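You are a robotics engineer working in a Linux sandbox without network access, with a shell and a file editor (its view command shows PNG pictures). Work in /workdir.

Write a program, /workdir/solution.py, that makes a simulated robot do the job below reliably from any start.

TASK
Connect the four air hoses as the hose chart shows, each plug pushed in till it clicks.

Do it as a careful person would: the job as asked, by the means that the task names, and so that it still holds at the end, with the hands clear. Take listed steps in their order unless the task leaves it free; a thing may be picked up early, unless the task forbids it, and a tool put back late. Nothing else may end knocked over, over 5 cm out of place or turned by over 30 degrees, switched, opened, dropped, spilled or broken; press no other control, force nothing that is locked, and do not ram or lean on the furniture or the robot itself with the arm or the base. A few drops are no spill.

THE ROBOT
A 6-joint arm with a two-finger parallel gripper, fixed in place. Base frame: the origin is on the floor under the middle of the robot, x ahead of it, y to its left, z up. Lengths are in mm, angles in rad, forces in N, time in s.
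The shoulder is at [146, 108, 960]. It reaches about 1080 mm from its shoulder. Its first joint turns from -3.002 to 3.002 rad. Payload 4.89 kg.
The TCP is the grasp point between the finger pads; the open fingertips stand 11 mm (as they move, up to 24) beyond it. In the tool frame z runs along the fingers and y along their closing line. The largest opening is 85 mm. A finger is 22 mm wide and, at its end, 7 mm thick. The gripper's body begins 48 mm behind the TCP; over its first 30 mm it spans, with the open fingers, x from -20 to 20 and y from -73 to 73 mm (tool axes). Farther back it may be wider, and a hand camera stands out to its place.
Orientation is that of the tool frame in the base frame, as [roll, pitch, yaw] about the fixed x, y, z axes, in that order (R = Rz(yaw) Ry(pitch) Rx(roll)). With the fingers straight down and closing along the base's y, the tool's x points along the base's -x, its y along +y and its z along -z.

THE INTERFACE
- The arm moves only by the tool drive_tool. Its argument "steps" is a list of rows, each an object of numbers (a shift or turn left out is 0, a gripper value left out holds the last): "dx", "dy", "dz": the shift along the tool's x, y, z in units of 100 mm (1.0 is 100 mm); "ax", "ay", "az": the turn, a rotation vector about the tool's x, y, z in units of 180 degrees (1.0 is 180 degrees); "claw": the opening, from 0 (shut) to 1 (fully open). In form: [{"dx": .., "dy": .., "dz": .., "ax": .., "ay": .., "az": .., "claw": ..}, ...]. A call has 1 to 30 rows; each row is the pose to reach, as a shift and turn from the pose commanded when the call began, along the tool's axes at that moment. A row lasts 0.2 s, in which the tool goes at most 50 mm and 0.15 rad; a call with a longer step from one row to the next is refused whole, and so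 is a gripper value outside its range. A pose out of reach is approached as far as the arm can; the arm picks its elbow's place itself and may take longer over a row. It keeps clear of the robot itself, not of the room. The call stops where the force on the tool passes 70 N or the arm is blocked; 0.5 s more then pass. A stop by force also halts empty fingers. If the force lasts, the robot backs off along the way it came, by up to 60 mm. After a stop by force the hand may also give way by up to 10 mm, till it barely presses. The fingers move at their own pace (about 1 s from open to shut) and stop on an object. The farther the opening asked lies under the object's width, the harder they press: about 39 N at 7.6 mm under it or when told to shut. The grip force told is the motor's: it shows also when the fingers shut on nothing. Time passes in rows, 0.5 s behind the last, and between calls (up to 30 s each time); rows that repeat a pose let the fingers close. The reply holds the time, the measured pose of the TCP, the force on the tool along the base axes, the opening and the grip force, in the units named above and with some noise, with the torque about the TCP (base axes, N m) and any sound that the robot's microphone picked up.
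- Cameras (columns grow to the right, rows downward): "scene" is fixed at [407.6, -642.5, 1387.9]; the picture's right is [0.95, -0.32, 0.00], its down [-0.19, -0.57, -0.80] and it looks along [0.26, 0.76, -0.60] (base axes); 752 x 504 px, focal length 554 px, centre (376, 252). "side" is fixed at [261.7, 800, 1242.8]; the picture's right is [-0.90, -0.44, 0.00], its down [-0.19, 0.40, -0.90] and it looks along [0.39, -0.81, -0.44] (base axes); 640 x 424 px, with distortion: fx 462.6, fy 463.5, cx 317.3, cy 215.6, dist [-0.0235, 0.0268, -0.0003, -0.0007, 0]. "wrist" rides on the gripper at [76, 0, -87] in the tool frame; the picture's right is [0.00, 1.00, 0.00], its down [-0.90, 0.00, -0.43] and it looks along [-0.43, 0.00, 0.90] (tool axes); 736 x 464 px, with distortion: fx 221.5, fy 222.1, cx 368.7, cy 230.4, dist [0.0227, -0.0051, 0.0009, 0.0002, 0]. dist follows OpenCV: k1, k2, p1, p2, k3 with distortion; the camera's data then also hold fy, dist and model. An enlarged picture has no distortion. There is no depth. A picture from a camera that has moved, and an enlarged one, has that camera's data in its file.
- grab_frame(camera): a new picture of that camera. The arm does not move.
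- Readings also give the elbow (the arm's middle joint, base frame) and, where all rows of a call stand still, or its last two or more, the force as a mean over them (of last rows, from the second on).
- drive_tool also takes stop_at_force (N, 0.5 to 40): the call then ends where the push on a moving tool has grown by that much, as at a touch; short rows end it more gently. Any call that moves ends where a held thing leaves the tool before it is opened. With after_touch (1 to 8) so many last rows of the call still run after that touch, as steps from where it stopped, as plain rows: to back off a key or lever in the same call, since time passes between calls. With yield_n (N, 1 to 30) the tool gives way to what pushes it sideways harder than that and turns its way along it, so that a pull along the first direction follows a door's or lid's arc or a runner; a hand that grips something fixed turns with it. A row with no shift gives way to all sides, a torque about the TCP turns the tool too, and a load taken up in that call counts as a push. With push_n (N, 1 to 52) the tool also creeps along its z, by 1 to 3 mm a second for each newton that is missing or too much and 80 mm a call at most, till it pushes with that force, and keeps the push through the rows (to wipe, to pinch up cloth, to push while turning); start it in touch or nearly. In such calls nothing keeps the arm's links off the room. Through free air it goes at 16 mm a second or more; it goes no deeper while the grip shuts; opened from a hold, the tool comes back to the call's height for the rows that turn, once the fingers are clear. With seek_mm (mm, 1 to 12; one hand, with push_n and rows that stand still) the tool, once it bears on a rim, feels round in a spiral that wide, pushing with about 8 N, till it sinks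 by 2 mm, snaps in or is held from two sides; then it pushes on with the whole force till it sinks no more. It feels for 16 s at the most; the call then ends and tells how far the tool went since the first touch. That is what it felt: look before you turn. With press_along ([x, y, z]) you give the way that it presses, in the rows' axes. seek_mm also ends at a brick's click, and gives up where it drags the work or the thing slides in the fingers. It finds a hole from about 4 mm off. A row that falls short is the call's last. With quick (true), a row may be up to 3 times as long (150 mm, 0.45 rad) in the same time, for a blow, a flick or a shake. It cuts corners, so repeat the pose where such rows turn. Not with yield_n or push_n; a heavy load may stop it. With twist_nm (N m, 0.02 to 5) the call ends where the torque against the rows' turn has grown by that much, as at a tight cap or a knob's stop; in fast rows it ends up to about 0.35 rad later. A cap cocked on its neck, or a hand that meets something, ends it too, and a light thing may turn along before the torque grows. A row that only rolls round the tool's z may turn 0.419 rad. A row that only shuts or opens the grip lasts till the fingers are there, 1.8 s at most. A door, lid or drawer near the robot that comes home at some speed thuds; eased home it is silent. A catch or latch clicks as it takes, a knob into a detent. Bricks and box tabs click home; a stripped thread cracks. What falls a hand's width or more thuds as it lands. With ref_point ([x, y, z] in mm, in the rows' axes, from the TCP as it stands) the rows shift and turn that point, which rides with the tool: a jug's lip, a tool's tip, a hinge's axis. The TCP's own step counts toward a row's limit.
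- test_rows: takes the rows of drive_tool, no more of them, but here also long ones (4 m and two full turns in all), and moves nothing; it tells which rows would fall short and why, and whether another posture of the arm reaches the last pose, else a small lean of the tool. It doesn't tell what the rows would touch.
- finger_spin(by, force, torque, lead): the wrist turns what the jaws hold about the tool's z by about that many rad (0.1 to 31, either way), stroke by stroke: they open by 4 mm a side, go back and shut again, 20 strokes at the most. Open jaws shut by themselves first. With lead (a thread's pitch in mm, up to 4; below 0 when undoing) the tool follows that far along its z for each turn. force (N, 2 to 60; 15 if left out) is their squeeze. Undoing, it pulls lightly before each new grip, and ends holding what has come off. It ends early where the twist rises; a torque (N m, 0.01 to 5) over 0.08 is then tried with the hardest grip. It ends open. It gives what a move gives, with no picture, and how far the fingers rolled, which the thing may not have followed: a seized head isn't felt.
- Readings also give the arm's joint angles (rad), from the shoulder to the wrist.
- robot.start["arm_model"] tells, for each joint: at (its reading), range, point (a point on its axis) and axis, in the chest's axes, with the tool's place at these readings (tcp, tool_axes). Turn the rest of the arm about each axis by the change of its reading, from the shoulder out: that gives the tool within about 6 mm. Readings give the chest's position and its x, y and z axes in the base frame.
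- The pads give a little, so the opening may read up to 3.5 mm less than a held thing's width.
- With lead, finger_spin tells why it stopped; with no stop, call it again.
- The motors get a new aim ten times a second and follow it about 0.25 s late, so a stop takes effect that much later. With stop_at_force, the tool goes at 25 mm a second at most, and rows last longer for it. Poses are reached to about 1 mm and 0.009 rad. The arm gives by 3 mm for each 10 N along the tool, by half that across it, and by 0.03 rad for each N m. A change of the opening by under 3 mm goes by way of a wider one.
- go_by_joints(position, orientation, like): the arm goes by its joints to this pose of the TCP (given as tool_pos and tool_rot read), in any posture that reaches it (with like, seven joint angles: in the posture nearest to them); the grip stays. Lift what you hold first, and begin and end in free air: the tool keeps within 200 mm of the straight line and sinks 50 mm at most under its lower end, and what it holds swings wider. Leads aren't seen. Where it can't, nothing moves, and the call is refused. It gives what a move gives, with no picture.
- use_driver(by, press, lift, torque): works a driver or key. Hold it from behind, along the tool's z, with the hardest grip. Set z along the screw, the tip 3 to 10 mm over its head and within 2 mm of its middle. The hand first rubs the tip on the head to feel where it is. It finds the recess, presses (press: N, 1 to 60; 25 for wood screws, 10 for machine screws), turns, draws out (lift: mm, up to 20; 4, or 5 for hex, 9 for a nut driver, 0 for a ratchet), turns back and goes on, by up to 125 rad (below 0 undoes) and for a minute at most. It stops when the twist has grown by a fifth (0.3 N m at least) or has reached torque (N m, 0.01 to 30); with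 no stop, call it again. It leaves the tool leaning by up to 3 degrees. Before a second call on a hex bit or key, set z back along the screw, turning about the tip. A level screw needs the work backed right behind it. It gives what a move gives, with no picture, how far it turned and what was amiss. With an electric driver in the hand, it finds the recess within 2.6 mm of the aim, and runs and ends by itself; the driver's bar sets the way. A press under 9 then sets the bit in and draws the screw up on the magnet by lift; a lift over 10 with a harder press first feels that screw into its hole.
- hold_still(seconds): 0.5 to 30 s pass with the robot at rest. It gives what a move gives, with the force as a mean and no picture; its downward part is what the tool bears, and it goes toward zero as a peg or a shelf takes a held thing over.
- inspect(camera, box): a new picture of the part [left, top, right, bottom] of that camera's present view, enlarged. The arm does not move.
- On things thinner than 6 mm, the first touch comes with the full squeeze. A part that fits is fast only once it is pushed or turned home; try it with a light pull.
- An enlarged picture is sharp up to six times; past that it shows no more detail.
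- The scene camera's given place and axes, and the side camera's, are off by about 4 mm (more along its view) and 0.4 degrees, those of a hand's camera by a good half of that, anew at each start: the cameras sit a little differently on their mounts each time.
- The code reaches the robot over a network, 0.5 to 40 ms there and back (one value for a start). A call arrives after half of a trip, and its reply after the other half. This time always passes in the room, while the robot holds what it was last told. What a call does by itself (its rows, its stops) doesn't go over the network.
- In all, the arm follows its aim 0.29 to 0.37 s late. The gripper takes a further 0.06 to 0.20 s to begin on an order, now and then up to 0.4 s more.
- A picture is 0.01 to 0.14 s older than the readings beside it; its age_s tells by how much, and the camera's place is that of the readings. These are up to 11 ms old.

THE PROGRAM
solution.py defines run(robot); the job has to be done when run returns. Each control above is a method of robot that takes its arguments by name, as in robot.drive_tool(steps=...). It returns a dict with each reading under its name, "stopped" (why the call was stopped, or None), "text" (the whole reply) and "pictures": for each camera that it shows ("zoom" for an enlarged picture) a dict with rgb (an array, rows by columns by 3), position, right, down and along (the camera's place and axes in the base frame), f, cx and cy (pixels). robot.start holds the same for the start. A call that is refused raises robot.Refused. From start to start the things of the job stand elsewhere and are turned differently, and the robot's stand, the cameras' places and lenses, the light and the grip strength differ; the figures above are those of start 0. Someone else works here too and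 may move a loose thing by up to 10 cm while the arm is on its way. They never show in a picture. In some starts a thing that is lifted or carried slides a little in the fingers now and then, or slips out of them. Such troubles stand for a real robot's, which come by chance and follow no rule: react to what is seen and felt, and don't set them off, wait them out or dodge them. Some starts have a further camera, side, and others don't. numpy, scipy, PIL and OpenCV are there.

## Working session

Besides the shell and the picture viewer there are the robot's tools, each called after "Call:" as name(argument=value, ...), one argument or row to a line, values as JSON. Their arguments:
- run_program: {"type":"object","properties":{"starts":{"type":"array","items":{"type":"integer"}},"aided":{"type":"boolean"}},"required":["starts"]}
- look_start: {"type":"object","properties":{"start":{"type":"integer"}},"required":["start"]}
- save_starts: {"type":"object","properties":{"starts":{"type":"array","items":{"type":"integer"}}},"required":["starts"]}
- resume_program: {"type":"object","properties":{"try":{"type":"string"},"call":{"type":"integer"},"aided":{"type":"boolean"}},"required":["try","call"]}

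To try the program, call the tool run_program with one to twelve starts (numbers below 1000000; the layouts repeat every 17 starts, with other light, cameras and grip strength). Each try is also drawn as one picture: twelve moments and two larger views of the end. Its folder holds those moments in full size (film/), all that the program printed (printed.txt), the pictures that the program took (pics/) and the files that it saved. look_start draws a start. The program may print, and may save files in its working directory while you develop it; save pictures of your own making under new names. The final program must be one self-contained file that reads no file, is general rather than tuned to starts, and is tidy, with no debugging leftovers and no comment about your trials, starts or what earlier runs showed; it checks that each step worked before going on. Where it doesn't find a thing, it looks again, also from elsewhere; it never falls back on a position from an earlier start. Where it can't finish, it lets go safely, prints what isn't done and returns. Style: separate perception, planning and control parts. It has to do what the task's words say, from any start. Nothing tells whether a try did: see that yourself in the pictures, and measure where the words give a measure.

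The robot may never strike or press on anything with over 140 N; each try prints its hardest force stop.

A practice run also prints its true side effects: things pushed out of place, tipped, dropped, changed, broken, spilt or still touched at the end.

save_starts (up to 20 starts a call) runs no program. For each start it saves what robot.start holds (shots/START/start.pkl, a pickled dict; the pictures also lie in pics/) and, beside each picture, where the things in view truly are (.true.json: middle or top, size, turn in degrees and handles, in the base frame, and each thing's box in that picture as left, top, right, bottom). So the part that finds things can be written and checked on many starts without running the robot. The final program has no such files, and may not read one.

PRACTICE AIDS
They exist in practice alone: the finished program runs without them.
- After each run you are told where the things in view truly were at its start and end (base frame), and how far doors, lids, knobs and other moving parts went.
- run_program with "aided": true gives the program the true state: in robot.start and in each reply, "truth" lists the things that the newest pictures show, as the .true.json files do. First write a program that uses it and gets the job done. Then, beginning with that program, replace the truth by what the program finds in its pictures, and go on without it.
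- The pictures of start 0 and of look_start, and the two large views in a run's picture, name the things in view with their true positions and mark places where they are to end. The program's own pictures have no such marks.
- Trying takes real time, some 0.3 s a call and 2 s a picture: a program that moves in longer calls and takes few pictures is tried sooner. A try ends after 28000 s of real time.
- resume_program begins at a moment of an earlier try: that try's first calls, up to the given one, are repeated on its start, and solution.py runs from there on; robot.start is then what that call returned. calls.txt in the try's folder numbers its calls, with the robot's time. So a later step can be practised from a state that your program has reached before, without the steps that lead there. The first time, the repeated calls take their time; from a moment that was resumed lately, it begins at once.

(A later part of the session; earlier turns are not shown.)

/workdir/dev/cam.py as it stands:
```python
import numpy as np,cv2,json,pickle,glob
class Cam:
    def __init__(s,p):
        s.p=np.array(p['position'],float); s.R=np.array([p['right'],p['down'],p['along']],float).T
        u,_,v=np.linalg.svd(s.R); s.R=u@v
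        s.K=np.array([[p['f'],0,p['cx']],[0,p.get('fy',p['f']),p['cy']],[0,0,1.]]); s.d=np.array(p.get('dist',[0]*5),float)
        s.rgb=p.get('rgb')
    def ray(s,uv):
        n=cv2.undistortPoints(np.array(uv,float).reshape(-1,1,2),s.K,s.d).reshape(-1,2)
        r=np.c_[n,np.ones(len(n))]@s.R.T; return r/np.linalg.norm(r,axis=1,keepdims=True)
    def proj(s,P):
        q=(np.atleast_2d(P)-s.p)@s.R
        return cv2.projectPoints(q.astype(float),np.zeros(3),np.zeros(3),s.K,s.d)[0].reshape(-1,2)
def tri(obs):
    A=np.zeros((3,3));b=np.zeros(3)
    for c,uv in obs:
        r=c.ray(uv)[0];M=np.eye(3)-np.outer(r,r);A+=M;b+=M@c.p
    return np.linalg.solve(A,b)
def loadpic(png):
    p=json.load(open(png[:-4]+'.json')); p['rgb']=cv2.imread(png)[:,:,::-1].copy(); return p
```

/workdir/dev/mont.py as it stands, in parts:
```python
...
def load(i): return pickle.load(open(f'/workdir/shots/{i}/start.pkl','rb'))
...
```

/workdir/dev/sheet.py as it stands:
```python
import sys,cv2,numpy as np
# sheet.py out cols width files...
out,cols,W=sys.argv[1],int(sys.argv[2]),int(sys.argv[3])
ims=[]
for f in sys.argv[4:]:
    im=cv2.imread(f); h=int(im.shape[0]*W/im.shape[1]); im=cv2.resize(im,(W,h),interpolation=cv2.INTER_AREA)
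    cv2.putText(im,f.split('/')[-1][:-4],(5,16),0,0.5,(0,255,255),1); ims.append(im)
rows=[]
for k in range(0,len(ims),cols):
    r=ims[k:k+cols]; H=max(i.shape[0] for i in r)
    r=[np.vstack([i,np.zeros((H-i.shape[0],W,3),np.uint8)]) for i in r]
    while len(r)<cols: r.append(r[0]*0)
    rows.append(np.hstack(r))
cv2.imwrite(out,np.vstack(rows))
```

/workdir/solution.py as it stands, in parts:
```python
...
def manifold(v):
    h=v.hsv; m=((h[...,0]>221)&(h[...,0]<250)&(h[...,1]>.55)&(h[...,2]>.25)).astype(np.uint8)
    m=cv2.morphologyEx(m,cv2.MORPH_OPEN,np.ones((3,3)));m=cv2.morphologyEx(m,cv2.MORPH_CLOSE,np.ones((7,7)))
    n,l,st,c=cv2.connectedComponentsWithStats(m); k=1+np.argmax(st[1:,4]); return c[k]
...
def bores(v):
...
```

View /workdir/dev/s.jpg

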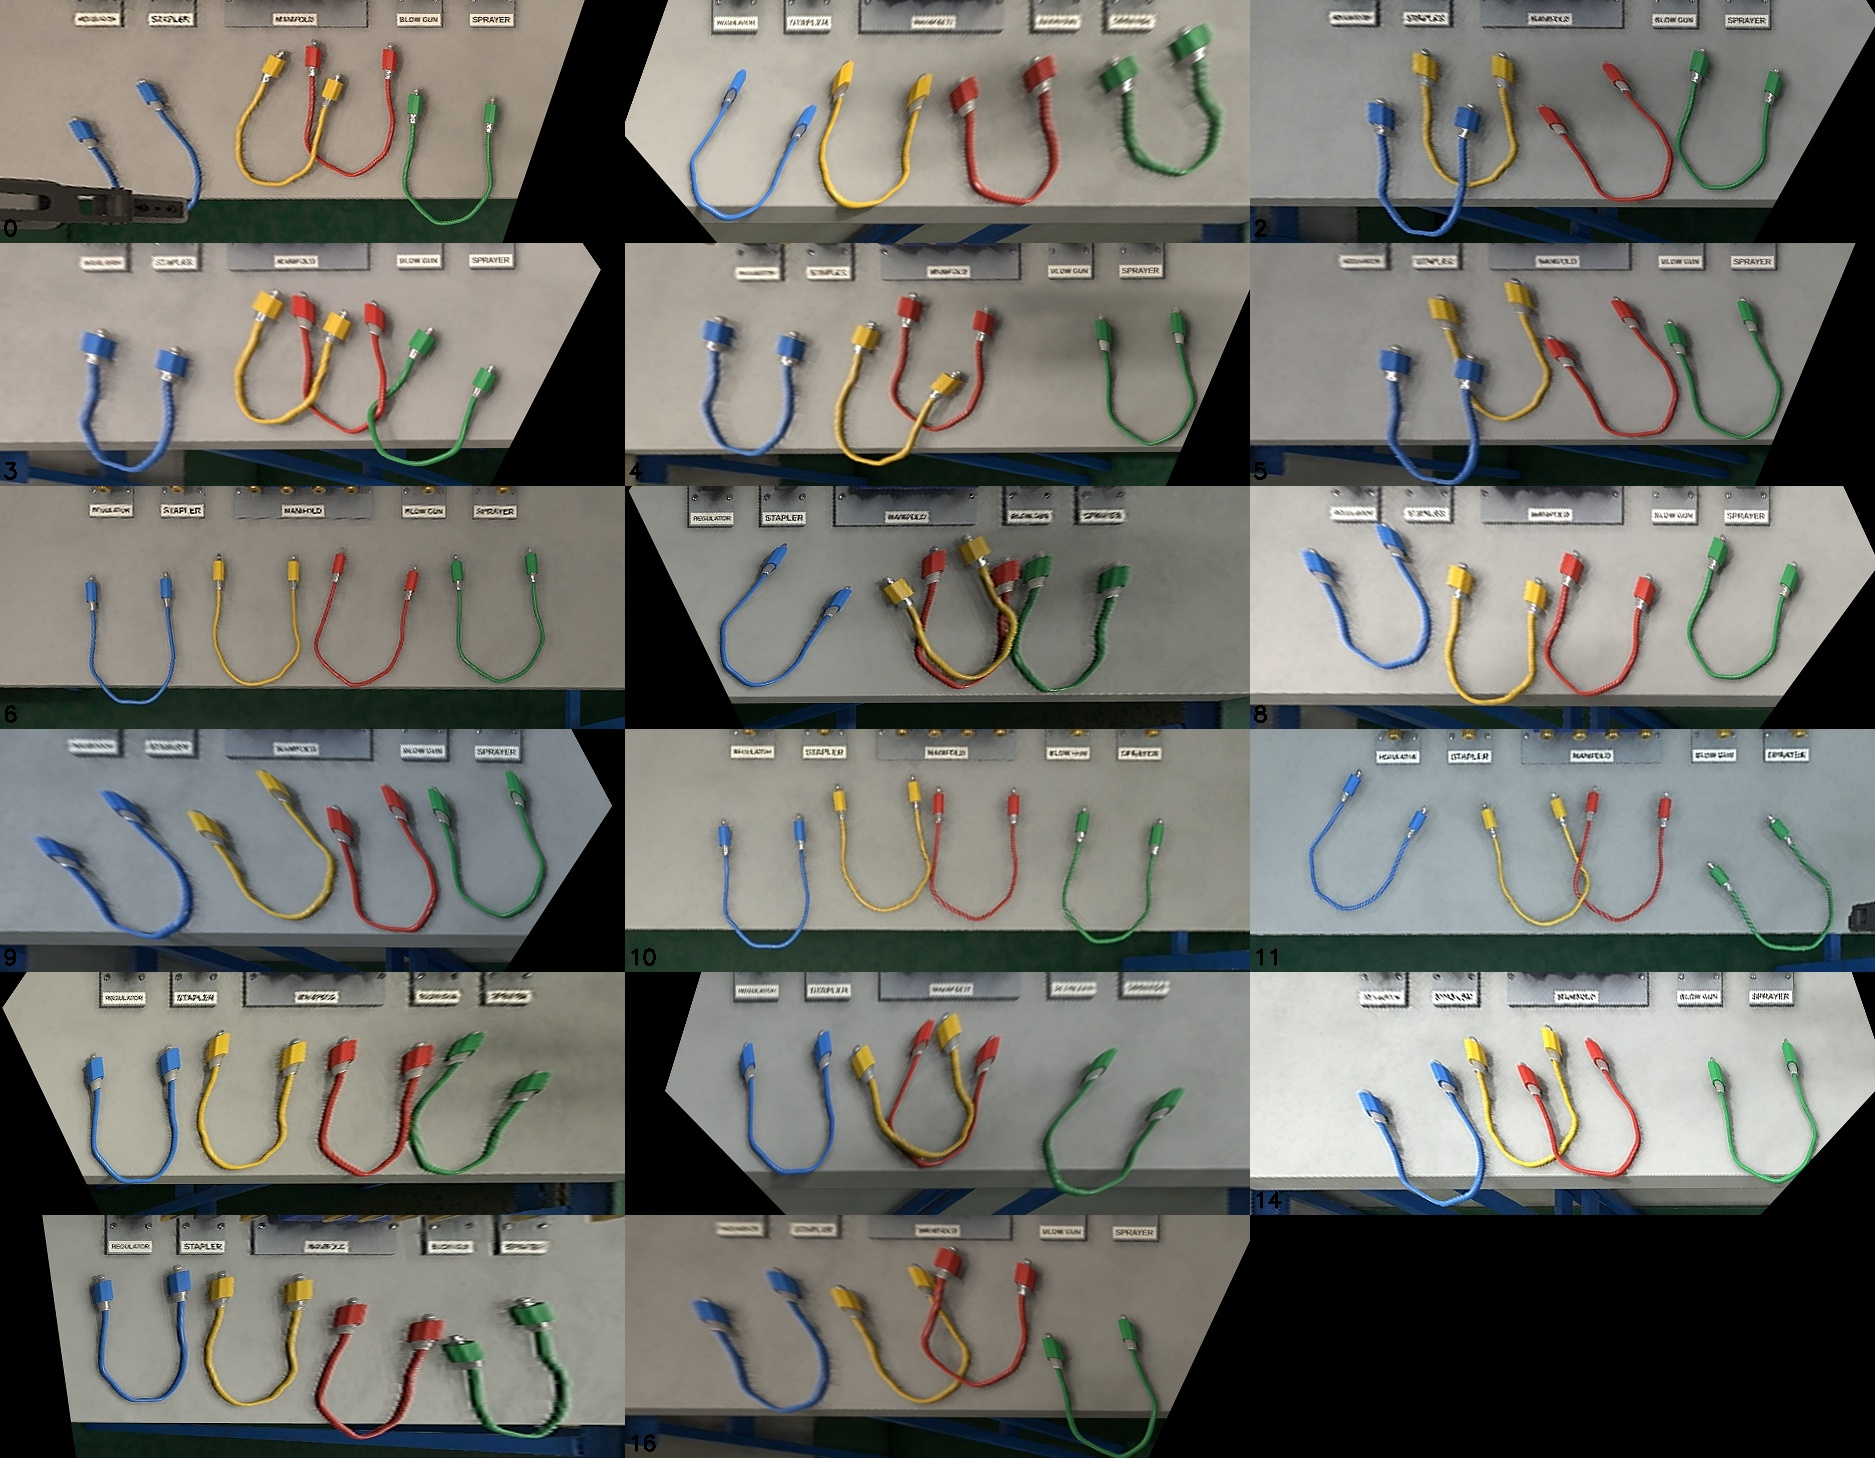

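```bash
cd /workdir; cat > dev/inh.py <<'E'
import json,glob,numpy as np
np.set_printoptions(precision=1,suppress=True)
for s in (7,13,8,4,11):
    r=json.load(open(f'runs/010_start{s}/rec.json')); fs=sorted(glob.glob(f'runs/010_start{s}/pics/*zoom.png')); line=''
    for x,f in zip(r,fs):
        if x['tag'] in('grip','hand','near','seat'):
            p=np.array(x['p']);R=np.array(x['R']); ts=[t for t in x['truth'] if 'plug' in t['name']]
            if not ts: line+=' none'; continue
            t=min(ts,key=lambda t:np.linalg.norm(t['centre']-p)); d=np.array(t['centre'])-p
            yaw=np.arctan2(R[1,1]*0-R[0,1],R[1,1]); u=np.array([np.cos(yaw),np.sin(yaw),0])
            if x['tag']=='grip':
                if 'ha' in line: print(line)
                line=f"{s} {f.split('/')[-1][:3]} {t['name'][0]}"
            line+=f" |{x['tag'][:2]} {d@u:.1f},{d[2]:.1f} t{t['tilt']} g{x['gap']}"
    print(line)
E
python3 dev/inh.py
```

```text
7 150 y |gr 5.1,-19.7 t88 g16.3 |ha 5.3,-19.7 t88 g16.3 |ne 5.6,-19.5 t88 g16.3 |se 5.9,-19.3 t88 g16.3
7 182 y |gr 4.3,-19.3 t90 g17.3 |ha 4.7,-19.8 t90 g17.3 |ne 4.5,-19.5 t90 g17.3 |se 4.8,-19.5 t91 g17.3
7 213 r |gr 5.4,-18.9 t90 g16.9 |ha 6.0,-18.9 t90 g16.9 |ne 6.5,-18.8 t90 g16.9 |se 5.6,-18.7 t90 g16.2
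7 243 r |gr 5.4,-21.3 t90 g16.7 |ha 5.9,-21.1 t90 g16.7 |ne 5.4,-21.1 t90 g16.7 |se 5.7,-21.0 t90 g16.7
7 273 b |gr 5.3,-19.9 t90 g16.4 |ha 5.3,-19.9 t90 g16.4 |ne 4.6,-19.7 t90 g16.4 |se 4.7,-19.9 t89 g16.4
7 303 b |gr 5.2,-19.4 t90 g17.0 |ha 5.3,-18.7 t90 g17.0 |ne 5.3,-18.6 t91 g17.0 |se 6.0,-19.0 t90 g17.0
7 333 g |gr 5.5,-19.7 t90 g16.8 |ha 5.1,-18.8 t90 g16.4 |ne 5.5,-19.4 t90 g16.4 |se 5.7,-19.4 t89 g16.4
7 363 g |gr 4.7,-19.2 t90 g16.6 |ha 4.5,-19.5 t90 g16.8 |ne 5.2,-18.9 t90 g16.8 |se 4.7,-18.9 t90 g16.8
13 285 r |gr 5.6,-27.6 t90 g16.8 |ha 6.1,-27.4 t90 g16.8 |ne 5.7,-27.5 t90 g16.8 |se 2.3,-27.4 t90 g16.8
13 315 r |gr 5.8,-19.9 t90 g16.8 |ha 6.3,-19.8 t90 g16.8 |ne 5.6,-19.1 t90 g16.8 |se 5.2,-18.8 t90 g16.8
13 345 b |gr 5.1,-18.8 t90 g17.0 |ha 4.6,-18.5 t90 g17.0 |ne 4.7,-18.4 t90 g16.5 |se 4.3,-18.2 t90 g16.8
13 375 b |gr 4.9,-18.1 t90 g16.9 |ha 5.0,-17.6 t90 g16.9 |ne 4.8,-17.3 t90 g16.9 |se 4.3,-17.7 t90 g16.3
13 404 g |gr 5.4,-19.0 t90 g16.8 |ha 5.3,-18.0 t90 g16.8 |ne 6.2,-19.0 t90 g16.8 |se 5.2,-18.4 t91 g16.3
13 434 g |gr 5.4,-18.5 t90 g16.7 |ha 5.6,-17.9 t90 g16.5 |ne 5.5,-17.7 t90 g16.5 |se 4.4,-18.2 t90 g17.0
8 043 y |gr 5.5,-18.1 t90 g16.7 |ha 5.3,-17.5 t90 g16.7 |ne 5.5,-17.6 t90 g16.7 |se 5.5,-18.3 t89 g16.3
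8 076 y |gr 7.1,-20.6 t90 g16.9 |ha 7.4,-19.8 t90 g16.9 |ne 7.6,-20.2 t90 g16.9 |se 7.2,-20.2 t90 g16.9
8 109 r |gr 5.0,-19.5 t90 g16.7 |ha 5.8,-19.8 t90 g16.6 |ne 5.3,-19.5 t91 g16.6 |se 5.2,-19.4 t90 g16.3
8 142 r |gr 5.1,-19.2 t90 g16.4 |ha 5.1,-18.9 t90 g16.8 |ne 5.7,-19.5 t90 g16.8 |se 4.9,-19.1 t90 g16.8
8 173 b |gr 6.9,-19.5 t90 g16.4 |ha 6.6,-19.4 t90 g16.4 |ne 7.4,-19.1 t90 g16.4 |se 6.6,-19.6 t90 g16.4
8 204 b |gr 4.7,-20.0 t90 g16.8 |ha 4.6,-19.9 t90 g16.8 |ne 4.9,-19.9 t90 g16.8
8 258 g |gr 6.5,-20.4 t90 g16.1 |ha 6.4,-20.1 t92 g17.1 |ne 6.1,-20.3 t92 g16.4 |se 5.9,-20.2 t90 g16.4
8 288 g |gr 6.3,-20.4 t90 g16.8 |ha 5.7,-19.8 t90 g16.8 |ne 5.9,-19.6 t90 g16.8 |se 5.8,-19.9 t90 g16.8
4 097 y |gr 5.4,-18.3 t88 g17.0 |ha 5.3,-18.1 t88 g17.0 |ne 5.9,-18.1 t88 g17.0
4 131 y |gr 8.4,-18.0 t90 g16.5 |ha 8.0,-18.0 t90 g16.5 |ne 8.1,-17.1 t90 g16.5 |se 7.6,-17.6 t90 g16.5
4 163 y |gr 4.6,-20.2 t90 g16.7 |ha 4.5,-19.3 t90 g16.7 |ne 4.9,-20.2 t90 g16.7 |se 4.6,-20.1 t89 g16.7
4 194 r |gr 2.9,-20.5 t90 g16.4 |ha 2.8,-19.9 t90 g16.4 |ne 2.2,-19.9 t90 g16.4 |se 2.2,-20.1 t89 g16.4
4 224 r |gr 4.3,-18.8 t90 g17.0 |ha 4.9,-18.4 t90 g17.0 |ne 4.8,-18.6 t90 g17.0 |se 4.3,-18.0 t91 g17.0
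4 255 b |gr 6.7,-20.3 t90 g16.5 |ha 6.7,-19.7 t90 g16.2 |ne 7.3,-20.0 t90 g16.2 |se 6.7,-20.2 t90 g16.2
4 285 b |gr 5.3,-18.6 t90 g16.4 |ha 4.8,-17.9 t90 g16.7 |ne 4.8,-18.3 t90 g16.7 |se 4.7,-18.2 t90 g16.4
4 315 g |gr 5.9,-19.4 t90 g16.6 |ha 6.8,-19.1 t91 g16.6 |ne 6.4,-19.0 t90 g16.6 |se 6.2,-18.7 t91 g16.3
4 345 g |gr 3.7,-20.1 t90 g16.7 |ha 4.1,-20.1 t90 g16.7 |ne 4.0,-19.9 t90 g16.7 |se 3.5,-20.1 t89 g16.7
11 152 y |gr 5.8,-19.2 t90 g16.4 |ha 6.4,-18.7 t90 g16.4 |ne 5.6,-19.3 t94 g16.4
11 184 y |gr 6.1,-20.0 t90 g16.3 |ha 6.2,-19.5 t93 g16.3 |ne 6.3,-19.6 t93 g16.3 |se 5.6,-20.4 t92 g16.3
11 215 y |gr 3.8,-18.7 t90 g17.3 |ha 4.1,-19.7 t90 g17.3 |ne 4.3,-19.5 t90 g17.3 |se 4.0,-19.0 t91 g16.9
11 245 r |gr 2.8,-19.9 t74 g17.5 |ha 3.0,-19.8 t74 g17.5 |ne 3.1,-19.8 t74 g17.5
11 276 r |gr 6.9,-20.2 t76 g16.7 |ha 6.3,-20.2 t76 g16.7 |ne 6.7,-20.7 t76 g16.7
11 307 r |gr 4.5,-19.9 t76 g16.9 |ha 5.0,-20.3 t76 g16.9 |ne 4.8,-20.0 t76 g16.9
11 338 b |gr 5.6,-19.2 t90 g17.0 |ha 5.3,-18.8 t90 g17.0 |ne 4.7,-18.5 t90 g17.0 |se 4.8,-18.8 t90 g16.3
11 368 b |gr 5.9,-20.4 t90 g16.8 |ha 6.0,-20.5 t88 g16.8 |ne 5.9,-20.0 t88 g16.8 |se 6.0,-19.9 t88 g16.6
11 398 g |gr 6.5,-19.6 t90 g16.4 |ha 6.3,-19.1 t90 g16.4 |ne 6.2,-19.7 t91 g16.4 |se 6.1,-19.2 t90 g16.4
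11 427 g |gr 4.8,-19.8 t90 g16.7 |ha 5.0,-20.1 t90 g16.7 |ne 5.4,-20.0 t90 g16.7 |se 4.7,-19.8 t90 g16.5
```

```bash
cd /workdir; P=runs/010_start11/pics; Q=runs/010_start8/pics; python3 dev/sheet.py dev/s.jpg 4 470 $P/152_zoom.png $P/156_zoom.png $P/158_zoom.png $P/188_zoom.png $P/245_zoom.png $P/250_zoom.png $P/252_zoom.png $P/281_zoom.png $Q/204_zoom.png $Q/209_zoom.png $Q/211_zoom.png $Q/263_zoom.png $P/368_zoom.png $P/372_zoom.png $P/375_zoom.png $P/402_zoom.png
```

```text
(no output)
```

View /workdir/dev/s.jpg

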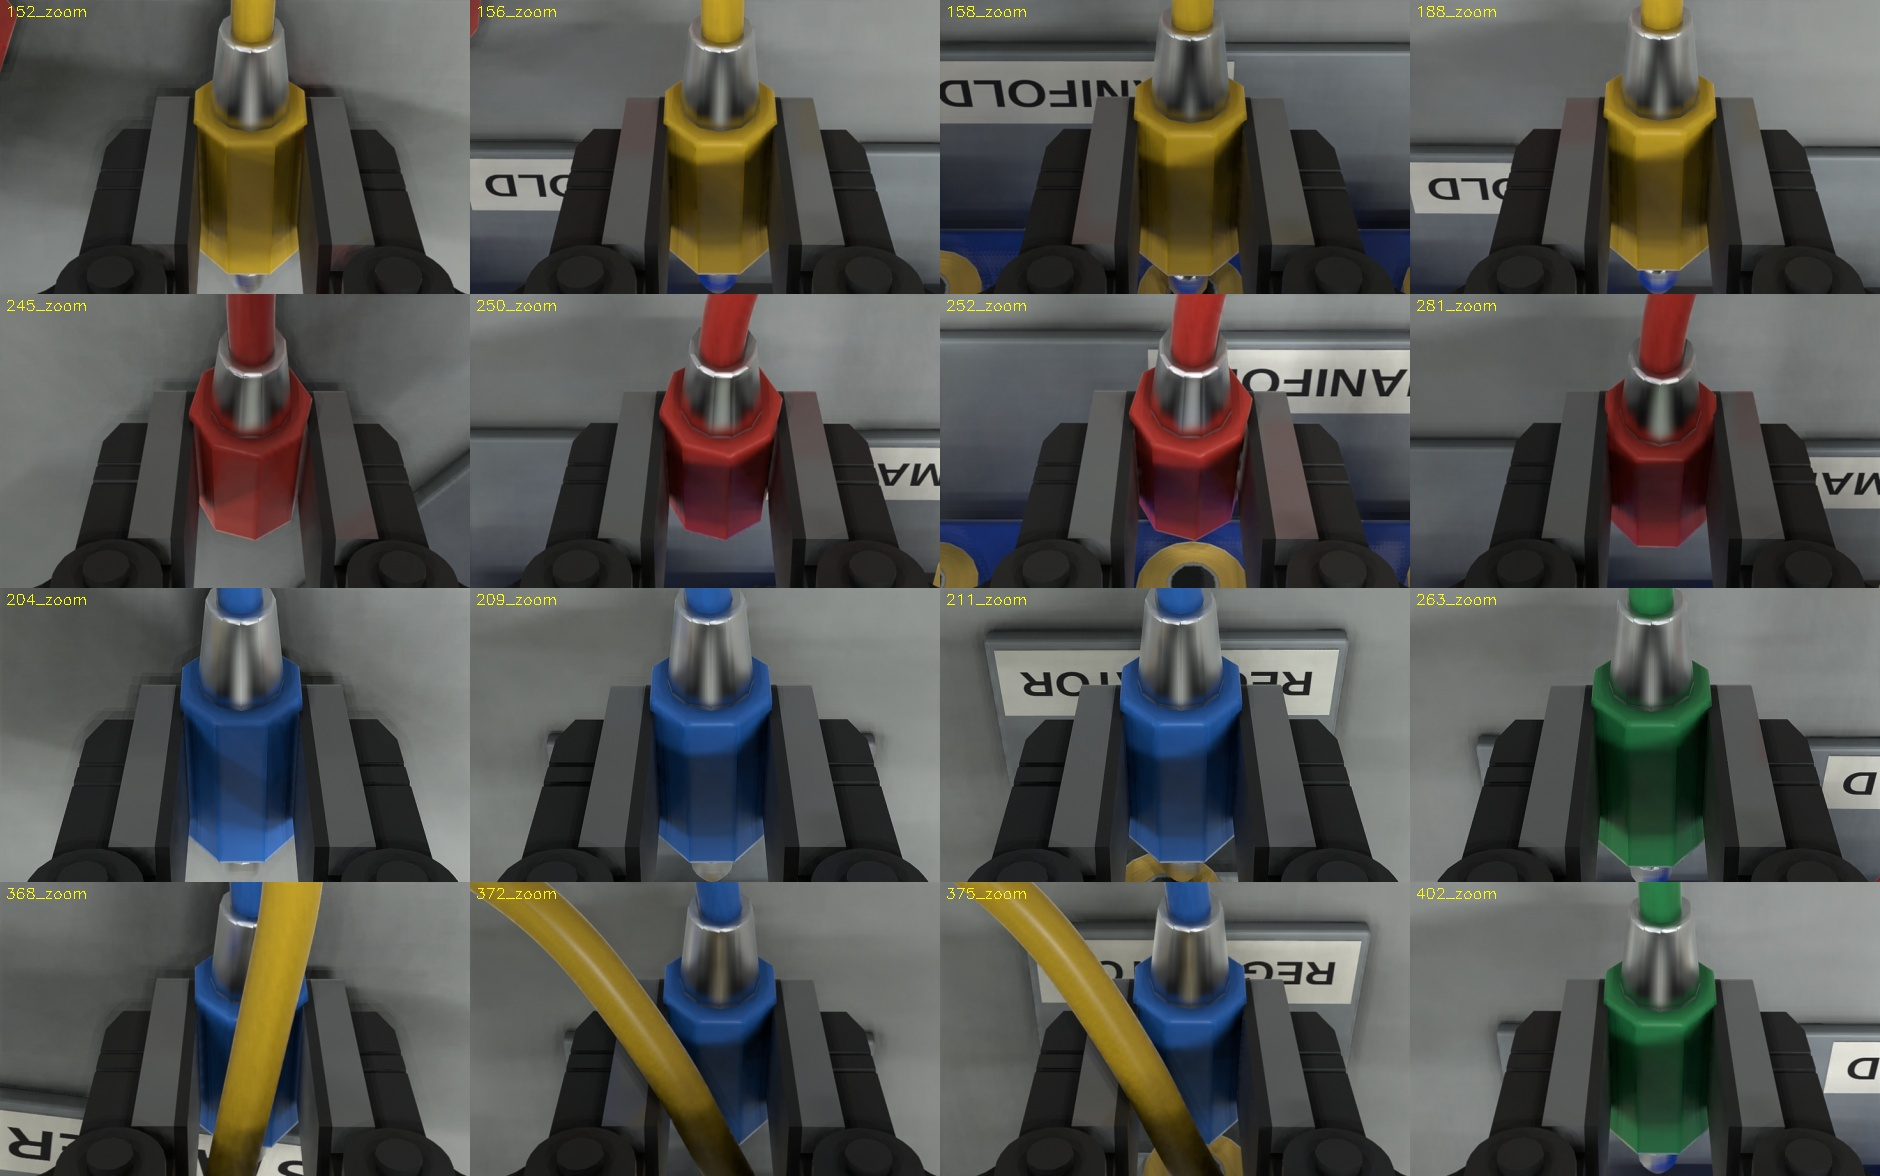

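```bash
cd /workdir; for s in 8 4 11; do echo "--- $s"; sed -n '/^\[/,/\]\]/p' runs/010_start$s/log.txt | head -9; done; echo; grep -n "== blue 0" -A14 runs/010_start8/log.txt | cut -c1-170 | head -32;  grep -n "== yellow 3" -A13 runs/010_start4/log.txt | cut -c1-170 | head -14; grep -n "== yellow 3" -A13 runs/010_start11/log.txt | cut -c1-170 | head -14
```

```text
--- 8
[-0.19  0.85  3.89  2.58 -1.65  1.87] 0.5796263793855081
[[ 762.08  465.61  785.18]
 [ 761.93  350.36  785.32]
 [ 761.97  230.21  785.31]
 [ 761.05  180.43  786.07]
 [ 761.36  130.6   785.85]
 [ 761.96   80.7   785.4 ]
 [ 761.81  -39.32  785.46]
 [ 761.95 -154.56  785.33]]
--- 4
[ 0.48 -1.2   0.42  0.05  2.92 -1.74] 0.264359276317337
[[ 761.99  364.65  784.82]
 [ 761.84  249.6   784.83]
 [ 761.64  129.72  784.91]
 [ 762.33   79.62  784.45]
 [ 761.29   29.5   785.33]
 [ 762.23  -20.35  784.96]
 [ 762.26 -140.42  784.96]
 [ 762.2  -255.55  784.96]]
--- 11
[-1.19  0.96 -4.52  5.1  -0.2  -3.95] 0.7640715689682368
[[ 863.06  364.8   785.71]
 [ 863.15  249.88  785.82]
 [ 863.61  129.83  785.59]
 [ 862.41   79.95  786.38]
 [ 863.85   29.97  785.41]
 [ 863.26  -20.27  786.06]
 [ 863.25 -140.    786.03]
 [ 863.32 -254.89  785.99]]

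116:== blue 0 {'name': 'blue hose plug', 'centre': [653.0, 434.0, 748.0], 'size': [17.0, 17.0, 58.0], 'yaw': -47.0, 'tilt': 90, 'foot_top_z': [740.0, 757.0]}
117-go 200.2 [648.9 429.4 838.7] [-0.2, -0.1, -0.8] 28.4 None None
118-go 201.5 [649.5 430.3 786.6] [-0.4, 0.3, -0.7] 28.4 None None
119-go 203.2 [649.9 430.3 768. ] [-0.6, 0.7, -0.1] 28.4 None None
120-shift 204.4 [649.9 430.4 768. ] [0.0, 0.8, -0.6] 16.8 None None
121-go 206.2 [650.2 431.2 832.9] [-0.7, -1.1, -0.5] 16.8 None None
122-go 208.4 [686.5 464.9 832.6] [0.8, -0.1, 0.5] 16.8 None None
123-go 209.7 [693.4 465.  803.9] [-0.7, -0.1, -0.4] 16.8 None None
124-go 211.0 [722.1 467.5 803.9] [0.2, 0.1, -0.6] 16.8 None None
125-shift 213.3 [729.9 466.4 805.8] [-0.1, -1.4, -0.4] 16.8 stopped in row 8: the force on the tool changed by as much as was asked; the commanded pose now lies on the ro
126-shift 214.6 [670.8 466.6 806.6] [0.0, -0.5, -0.5] 16.8 None None
127-shift 215.9 [670.7 466.3 775.1] [0.4, 0.1, -0.4] 16.8 None None
128-shift 217.1 [670.8 466.2 775.1] [0.3, -1.0, -0.5] 28.6 None None
129-shift 218.4 [663.4 466.4 835. ] [0.3, 0.9, 0.1] 28.4 None None
130-go 220.1 [601.7 531.5 973.8] [-0.5, -0.2, 0.0] 85.5 None None
--
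136:== blue 0 {'name': 'blue hose plug', 'centre': [723.0, 364.0, 749.0], 'size': [17.0, 17.0, 58.0], 'yaw': -82.0, 'tilt': 90, 'foot_top_z': [740.0, 757.0]}
137-go 232.7 [716.7 363.  835.9] [0.4, -0.1, 0.2] 27.7 None None
138-go 234.8 [717.7 362.8 790.6] [-1.8, -0.1, 4.6] 32.1 None None
139-go 237.4 [716.9 363.9 770.6] [1.7, 0.5, 7.8] 34.5 None None
140-shift 243.0 [716.9 363.8 770.4] [-0.5, 0.3, 8.2] 34.5 None None
141-shift 249.7 [716.  364.9 774.7] [-3.6, 1.5, 6.8] 34.2 None None
142-shift 251.0 [717.3 363.2 828.3] [0.1, -0.1, -0.2] 28.2 None None
143-go 254.4 [ 700.7 -220.2  942.6] [0.0, -0.2, 0.1] 84.9 None None
144-go 257.1 [600.3 -68.6 974.7] [0.2, 0.8, 0.1] 84.9 None None
145-go 258.9 [703.   79.5 943. ] [-0.5, -0.1, 0.0] 84.9 None None
146-go 260.6 [602.4 230.2 976.1] [-0.6, 0.1, 0.4] 84.9 None None
147-go 262.4 [703.  380.5 944. ] [-0.4, 0.1, 0.2] 84.9 None None
148-go 264.1 [600.1 530.2 972.6] [0.1, 0.8, -0.4] 84.9 None None
149-== green 5 {'name': 'green hose plug', 'centre': [685.0, -114.0, 748.0], 'size': [17.0, 17.0, 58.0], 'yaw': -110.0, 'tilt': 90, 'foot_top_z': [740.0, 757.0]}
150-go 269.3 [ 677.2 -110.6  839.6] [-0.6, 0.6, 0.3] 28.4 None None
56:== yellow 3 {'name': 'yellow hose plug', 'centre': [509.0, -66.0, 749.0], 'size': [17.0, 17.0, 58.0], 'yaw': -135.0, 'tilt': 88, 'foot_top_z': [739.0, 758.0]}
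57-go 90.7 [504.1 -62.4 837.3] [-0.3, -0.4, 0.9] 28.4 None None
58-go 92.0 [504.4 -61.1 789.8] [0.1, 0.6, -0.8] 28.4 None None
59-go 93.9 [504.9 -61.4 767.1] [-1.1, -1.0, 1.1] 28.9 None None
60-shift 95.4 [504.8 -61.6 767.3] [-0.2, -0.2, 4.0] 17.0 None None
61-go 96.8 [506.5 -63.3 805.9] [0.2, -0.2, -1.2] 17.0 None None
62-go 100.1 [686.5  77.8 808.3] [-0.6, -0.4, -0.6] 17.0 None None
63-go 101.2 [691.7  79.7 802.1] [0.1, -1.1, -0.9] 17.0 None None
64-go 102.8 [721.1  80.1 801.1] [-0.4, 0.6, -0.3] 17.0 None None
65-shift 105.1 [728.9  81.1 801.4] [-4.0, -0.8, 0.6] 16.5 stopped in row 8: the force on the tool changed by as much as was asked; the commanded pose now lies on the row'
66-shift 106.4 [672.   79.6 799.8] [0.5, -0.2, -1.0] 16.5 None None
67-shift 107.7 [670.7  79.2 768.1] [-0.4, 0.0, -0.1] 16.5 None None
68-shift 109.0 [671.   79.8 767.9] [-0.3, 0.1, 0.9] 28.4 None None
69-shift 110.3 [662.4  79.3 828.4] [0.3, 0.4, 0.0] 28.4 None None
86:== yellow 3 {'name': 'yellow hose plug', 'centre': [736.0, 64.0, 748.0], 'size': [17.0, 17.0, 58.0], 'yaw': -74.0, 'tilt': 90, 'foot_top_z': [740.0, 757.0]}
87-go 145.3 [730.1  60.8 835.6] [1.1, -1.0, -0.2] 28.0 None None
88-go 146.6 [730.9  62.3 788.7] [0.0, -1.0, -0.7] 28.0 None None
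89-go 148.4 [730.3  62.7 767.1] [0.2, -0.1, -0.2] 28.0 None None
90-shift 149.9 [730.3  62.7 767.2] [-0.2, 0.5, 0.5] 16.4 None None
91-go 151.4 [730.7  62.7 809.7] [-0.2, -0.5, -0.3] 16.4 None None
92-go 152.8 [784.6  80.8 810.8] [-0.6, 0.4, -0.3] 16.4 None None
93-go 153.9 [792.6  80.5 804.7] [-0.4, -0.2, -0.4] 16.4 None None
94-go 155.2 [822.4  79.2 805.3] [0.1, -0.3, -1.1] 16.4 None None
95-shift 157.3 [829.1  79.5 803.4] [-0.4, 0.7, -1.1] 16.4 stopped in row 8: the force on the tool changed by as much as was asked; the commanded pose now lies on the row'
96-shift 158.6 [769.6  80.7 804.9] [-0.2, -0.5, -0.7] 16.4 None None
97-shift 159.8 [769.4  79.7 773. ] [0.8, -0.5, 0.1] 16.4 None None
98-shift 161.1 [769.4  79.7 773. ] [-0.1, 1.0, -1.5] 28.3 None None
99-shift 162.3 [761.6  79.8 833.9] [0.4, 0.6, -0.4] 28.3 None None
```

```bash
mkdir -p /workdir/dev/src; cd /workdir/dev; cat > src/0_head.py <<'E'
"""Connects four air hoses to a manifold, a regulator and three tools, as the hose chart shows.

The hand camera finds the sockets, which give the bench frame: its origin lies on the bench
top under the middle of the socket row, x points into the sockets, y to the left and z up.
Then the program goes round a loop: survey the hoses, choose one action, carry it out.
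Lengths are in mm, angles in degrees and forces in N.
"""
from dataclasses import dataclass, field
from itertools import combinations

import cv2
import numpy as np
from scipy import ndimage
from scipy.optimize import least_squares
from scipy.sparse import coo_matrix
from scipy.sparse.csgraph import dijkstra
from scipy.spatial import cKDTree
from scipy.spatial.transform import Rotation

# The sockets from left to right, and the hose chart: each hose's left and right socket.
SOCKETS = ("regulator", "stapler", "manifold IN", "manifold 1",
           "manifold 2", "manifold 3", "blow gun", "sprayer")
CHART = {"blue": ("regulator", "manifold IN"),
         "yellow": ("stapler", "manifold 1"),
         "red": ("manifold 2", "blow gun"),
         "green": ("manifold 3", "sprayer")}

# The equipment. A plug is a coloured octagonal body between a steel nipple and a steel ferrule.
SOCKET_HEIGHT = 45.0
BODY_RADIUS, BODY_HALF, PLUG_HALF = 8.5, 15.0, 29.0
HOSE_RADIUS = 3.5
HUES = {"blue": (213, 18), "yellow": (50, 16), "red": (3, 16), "green": (136, 24)}
MANIFOLD_HUE = (234, 13)

# The hand.
CAMERA_IN_TOOL = np.array([76.0, 0.0, -87.0])
FINGERTIP = 24.0
FULL_OPENING = 85.0
GRIP_TILT = 12.0

AHEAD, LEFT, UP = np.eye(3)


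# ======================================================================================
# Geometry
# ======================================================================================

def attitude(yaw=0.0, pitch=0.0, roll=0.0):
    """Axes whose x is turned left by yaw and raised by pitch."""
    return Rotation.from_euler("ZYX", [yaw, -pitch, roll], degrees=True).as_matrix()


def hand_axes(yaw=0.0, tilt=0.0):
    """Tool axes with the fingers pointing down, swung forward by tilt."""
    return attitude(yaw, tilt) @ np.diag([-1.0, 1.0, -1.0])


def bearing(direction):
    """Yaw and pitch of a direction."""
    x, y, z = direction
    return np.degrees(np.arctan2(y, x)), np.degrees(np.arctan2(z, np.hypot(x, y)))


@dataclass
class Pose:
    """A place with three axes. A plug's x axis points to its nipple."""
    at: np.ndarray = field(default_factory=lambda: np.zeros(3))
    axes: np.ndarray = field(default_factory=lambda: np.eye(3))

    def __matmul__(self, inner):
        return Pose(self.outer(inner.at), self.axes @ inner.axes)

    def inverse(self):
        return Pose(-self.at @ self.axes, self.axes.T)

    def outer(self, points):
        return np.asarray(points) @ self.axes.T + self.at

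    def inner(self, points):
        return (np.asarray(points) - self.at) @ self.axes

    def shifted(self, by):
        return Pose(self.at + by, self.axes)

    def nudged(self, change):
        """The pose after a shift and a turn (a rotation vector) along its own axes."""
        return self @ Pose(change[:3], Rotation.from_rotvec(change[3:], degrees=True).as_matrix())


E
cat > src/1_see.py <<'E'
# ======================================================================================
# Perception: pictures and colours
# ======================================================================================

class View:
    """An enlarged picture of the hand camera, white-balanced on the grey things in it."""

    def __init__(self, picture, bench=Pose(), mount=Pose()):
        u, _, vt = np.linalg.svd(np.array([picture[k] for k in ("right", "down", "along")]).T)
        self.camera = bench.inverse() @ Pose(np.array(picture["position"], float), u @ vt) @ mount
        self.focal = picture["f"]
        self.centre = np.array([picture["cx"], picture["cy"]])
        rgb = cv2.GaussianBlur(np.asarray(picture["rgb"], np.float32) / 255, (0, 0), 0.6)
        brightest = rgb.max(axis=2)
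        greyish = (rgb.min(axis=2) > 0.7 * brightest) & (brightest > 0.25)
        grey = np.median(rgb[greyish], axis=0) if greyish.any() else np.ones(3, np.float32)
        self.rgb = rgb * grey.mean() / grey
        self.hue, self.saturation, self.value = cv2.split(cv2.cvtColor(self.rgb, cv2.COLOR_RGB2HSV))

    def project(self, points):
        local = self.camera.inner(points)
        return self.focal * local[..., :2] / local[..., 2:] + self.centre

    def ray(self, pixel):
        direction = self.camera.axes @ np.append((pixel - self.centre) / self.focal, 1.0)
        return direction / np.linalg.norm(direction)

    def tint(self, hue):
        """How surely (0 to 1) each pixel has a strong colour of this (middle, spread) hue."""
        in_hue = np.abs((self.hue - hue[0] + 180) % 360 - 180) < hue[1]
        strong = np.clip((self.saturation - 0.25) / 0.25, 0, 1)
        return (in_hue * strong * (self.value > 0.07)).astype(np.float32)

    def onto_level(self, image, xs, ys, height, outside):
        """An image of this view as it falls on a level grid: a row for each x, a column for each y."""
        lens = np.array([[self.focal, 0, self.centre[0]], [0, self.focal, self.centre[1]], [0, 0, 1]])
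        grid = np.array([(ys[1] - ys[0]) * LEFT, (xs[1] - xs[0]) * AHEAD,
                         np.array([xs[0], ys[0], height]) - self.camera.at]).T
        return cv2.warpPerspective(image, lens @ self.camera.axes.T @ grid, (len(ys), len(xs)),
                                   flags=cv2.INTER_LINEAR | cv2.WARP_INVERSE_MAP,
                                   borderValue=(outside,) * 4)


def triangulate(sightings):
    """The point nearest to the rays of some (view, pixel) pairs."""
    lhs, rhs = np.zeros((3, 3)), np.zeros(3)
    for view, pixel in sightings:
        ray = view.ray(pixel)
        across = np.eye(3) - np.outer(ray, ray)
        lhs += across
        rhs += across @ view.camera.at
    return np.linalg.lstsq(lhs, rhs, rcond=None)[0]


# ======================================================================================
# Perception: sockets
# ======================================================================================

def manifold_pixel(view):
    """The middle of the dark blue manifold block in a view, or None."""
    mask = ((view.tint(MANIFOLD_HUE) > 0.99) & (view.value > 0.2)).astype(np.uint8)
    mask = cv2.morphologyEx(mask, cv2.MORPH_OPEN, np.ones((3, 3)))
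    mask = cv2.morphologyEx(mask, cv2.MORPH_CLOSE, np.ones((7, 7)))
    count, _, stats, middles = cv2.connectedComponentsWithStats(mask)
    if count < 2 or stats[1:, cv2.CC_STAT_AREA].max() < 150:
        return None
    return middles[1 + np.argmax(stats[1:, cv2.CC_STAT_AREA])]


def bore_pixels(view):
    """The middles of the dark ellipses that are ringed by brass."""
    brass = (view.hue > 25) & (view.hue < 58) & (view.saturation > 0.33) & (view.value > 0.2)
    red = cv2.GaussianBlur(view.rgb[..., 0], (0, 0), 0.5)
    around = cv2.morphologyEx(red, cv2.MORPH_CLOSE, cv2.getStructuringElement(cv2.MORPH_ELLIPSE, (41, 41)))
    labels, _ = ndimage.label(red < 0.58 * around)
    found = []
    for label, box in enumerate(ndimage.find_objects(labels), 1):
        if any(s.start < 10 or s.stop > size - 10 for s, size in zip(box, red.shape)):
            continue
        box = tuple(slice(s.start - 10, s.stop + 10) for s in box)
        spot = ndimage.binary_fill_holes(labels[box] == label)
        area = spot.sum()
        if not 25 < area < 1500:
            continue
        away, radius = ndimage.distance_transform_edt(~spot), np.sqrt(area / np.pi)
        ring = (away > 1 + 0.2 * radius) & (away <= 2 + 0.45 * radius)
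        minor, major = np.linalg.eigvalsh(np.cov(np.argwhere(spot).T))
        elliptic = minor > 0.12 * major and area > 0.93 * 4 * np.pi * np.sqrt(minor * major)
        if elliptic and brass[box][ring].mean() > 0.75:
            dark, light = np.percentile(red[box][spot], 30), np.median(red[box][(away > 1) & (away <= 3)])
            weight = np.clip(((light - red[box]) / (light - dark) - 0.3) / 0.4, 0, 1) * (away <= 2)
            weight[ndimage.binary_erosion(spot, iterations=2)] = 1
            found.append(np.array(ndimage.center_of_mass(weight))[::-1] + [box[1].start, box[0].start])
    return found


def group_bores(views, manifold):
    """The (view, pixel) sightings of each bore in the socket row, from left to right."""
    sightings = []
    for view in views:
        for pixel in bore_pixels(view):
            ray = view.ray(pixel)
            point = view.camera.at + ray * (manifold[2] - 15 - view.camera.at[2]) / ray[2]
            sightings.append((point, view, pixel))
    if not sightings:
        return []
    row_x = np.median([point[0] for point, _, _ in sightings])
    groups, last_y = [], np.inf
    for point, view, pixel in sorted(sightings, key=lambda s: -s[0][1]):
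        if abs(point[0] - row_x) < 35:
            if last_y - point[1] > 20:
                groups.append([])
            groups[-1].append((view, pixel))
            last_y = point[1]
    return [group for group in groups if len(group) >= 2]


def adjust_bores(groups):
    """Fits the bores' places together with the camera's error on its mount."""
    def errors(unknown):
        mount = Pose().nudged(unknown[:6])
        misses = []
        for group, bore in zip(groups, unknown[6:].reshape(-1, 3)):
            for view, pixel in group:
                local = (view.camera @ mount).inner(bore)
                misses.append((view.focal * local[:2] / local[2] + view.centre - pixel) / 0.25)
        return np.concatenate([*misses, unknown[:3] / 2.5, unknown[3:6] / 0.26])

    guess = np.concatenate([np.zeros(6), *map(triangulate, groups)])
    best = least_squares(errors, guess, loss="soft_l1").x
    return best[6:].reshape(-1, 3), Pose().nudged(best[:6])


def bench_frame(bores):
    """The bench frame and each socket's place in it, or None if the bores form no straight row."""
    middle = bores.mean(axis=0)
    skew = np.polyfit(bores[:, 1], bores[:, 0], 1)[0]
    bench = Pose(middle - SOCKET_HEIGHT * UP, attitude(-np.degrees(np.arctan(skew))))
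    local = bench.inner(bores)
    on_row = local * LEFT + SOCKET_HEIGHT * UP
    if np.abs(local - on_row).max() > 2.5:
        return None
    return bench, dict(zip(SOCKETS, on_row))


E
cat > build.sh <<'E'
#!/bin/bash
# build.sh [dev]: joins the parts into solution.py; with "dev" the logging wrapper is appended
cd /workdir/dev; cat src/*.py > sol.py
if [ "$1" = dev ]; then cat sol.py devtail.py > ../solution.py; elif [ "$1" = final ]; then cp sol.py ../solution.py; fi
E
chmod +x build.sh; ./build.sh
cat > data.py <<'E'
import json,glob,pickle,os,numpy as np,cv2
import sol
from sol import *
from cam import loadpic
np.set_printoptions(precision=1,suppress=True,linewidth=170)
def load(run):
    run='/workdir/runs/'+run
    r=json.load(open(run+'/rec.json')); fs=sorted(glob.glob(run+'/pics/*zoom.png'))
    for x,f in zip(r,fs): x['f']=f; x['id']=f.split('/')[-1][:-9]
    return r
def calib(r):
    vs=[View(loadpic(x['f'])) for x in r if x['tag']=='over']; M=triangulate([(v,manifold_pixel(v)) for v in vs])
    g=group_bores([View(loadpic(x['f'])) for x in r if x['tag']=='sock'],M)
    B,mount=adjust_bores(g); return M,g,B,mount
def truth_plugs(x,bench):
    out=[]
    for t in x['truth']:
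        if 'plug' in t['name']: out.append((t['name'].split()[0],bench.inner(t['centre']),(t['yaw']+90+180)%360-180,t['tilt']-90))
    return out
if __name__=='__main__':
  for s in (7,13,8,4,11,2):
    M,g,B,mount=calib(load(f'010_start{s}')); print(s,M,[len(k) for k in g],B.mean(0),B[:,[0,2]].std(0),mount.at)
E
python3 data.py; cd ..; P=runs/010_start11/pics; Q=runs/010_start2/pics; ls $Q; python3 dev/sheet.py dev/s.jpg 4 470 $(ls $Q/*zoom.png | tail -7) $P/147_zoom.png $P/241_zoom.png $P/364_zoom.png $(ls runs/010_start8/pics/*zoom.png | tail -8 | head -2)
```

```text
7 [848.1 102.4 796.4] [2, 3, 2, 2, 2, 3, 3, 3] [813.5 105.3 785.1] [0.3 0.3] [ 1.9  0.5 -0.4]
13 [850.5 201.7 795.7] [2, 3, 2, 2, 3, 3] [812.7 206.2 785.1] [0.4 0.2] [ 0.1  0.9 -0.7]
8 [792.3 153.7 803.1] [3, 3, 2, 2, 2, 2, 3, 3] [761.8 155.5 785.5] [0.3 0.3] [-0.2  0.9  3.9]
4 [801.4  50.4 797.4] [2, 3, 2, 2, 2, 2, 3, 3] [762.   54.6 784.9] [0.3 0.2] [ 0.5 -1.2  0.4]
11 [900.5  52.1 795. ] [2, 3, 2, 2, 2, 2, 3, 3] [863.2  54.9 785.9] [0.4 0.3] [-1.2  1.  -4.5]
2 [749.4 198.9 798.1] [2, 3, 2, 2, 3, 3] [712.6 204.9 784.6] [0.4 0.3] [ 1.2 -0.3  0.6]
000_scene.json
000_scene.png
000_side.json
000_side.png
000_wrist.json
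000_wrist.png
002_zoom.json
002_zoom.png
005_zoom.json
005_zoom.png
007_zoom.json
007_zoom.png
009_zoom.json
009_zoom.png
012_zoom.json
012_zoom.png
014_zoom.json
014_zoom.png
016_zoom.json
016_zoom.png
019_zoom.json
019_zoom.png
021_zoom.json
021_zoom.png
```

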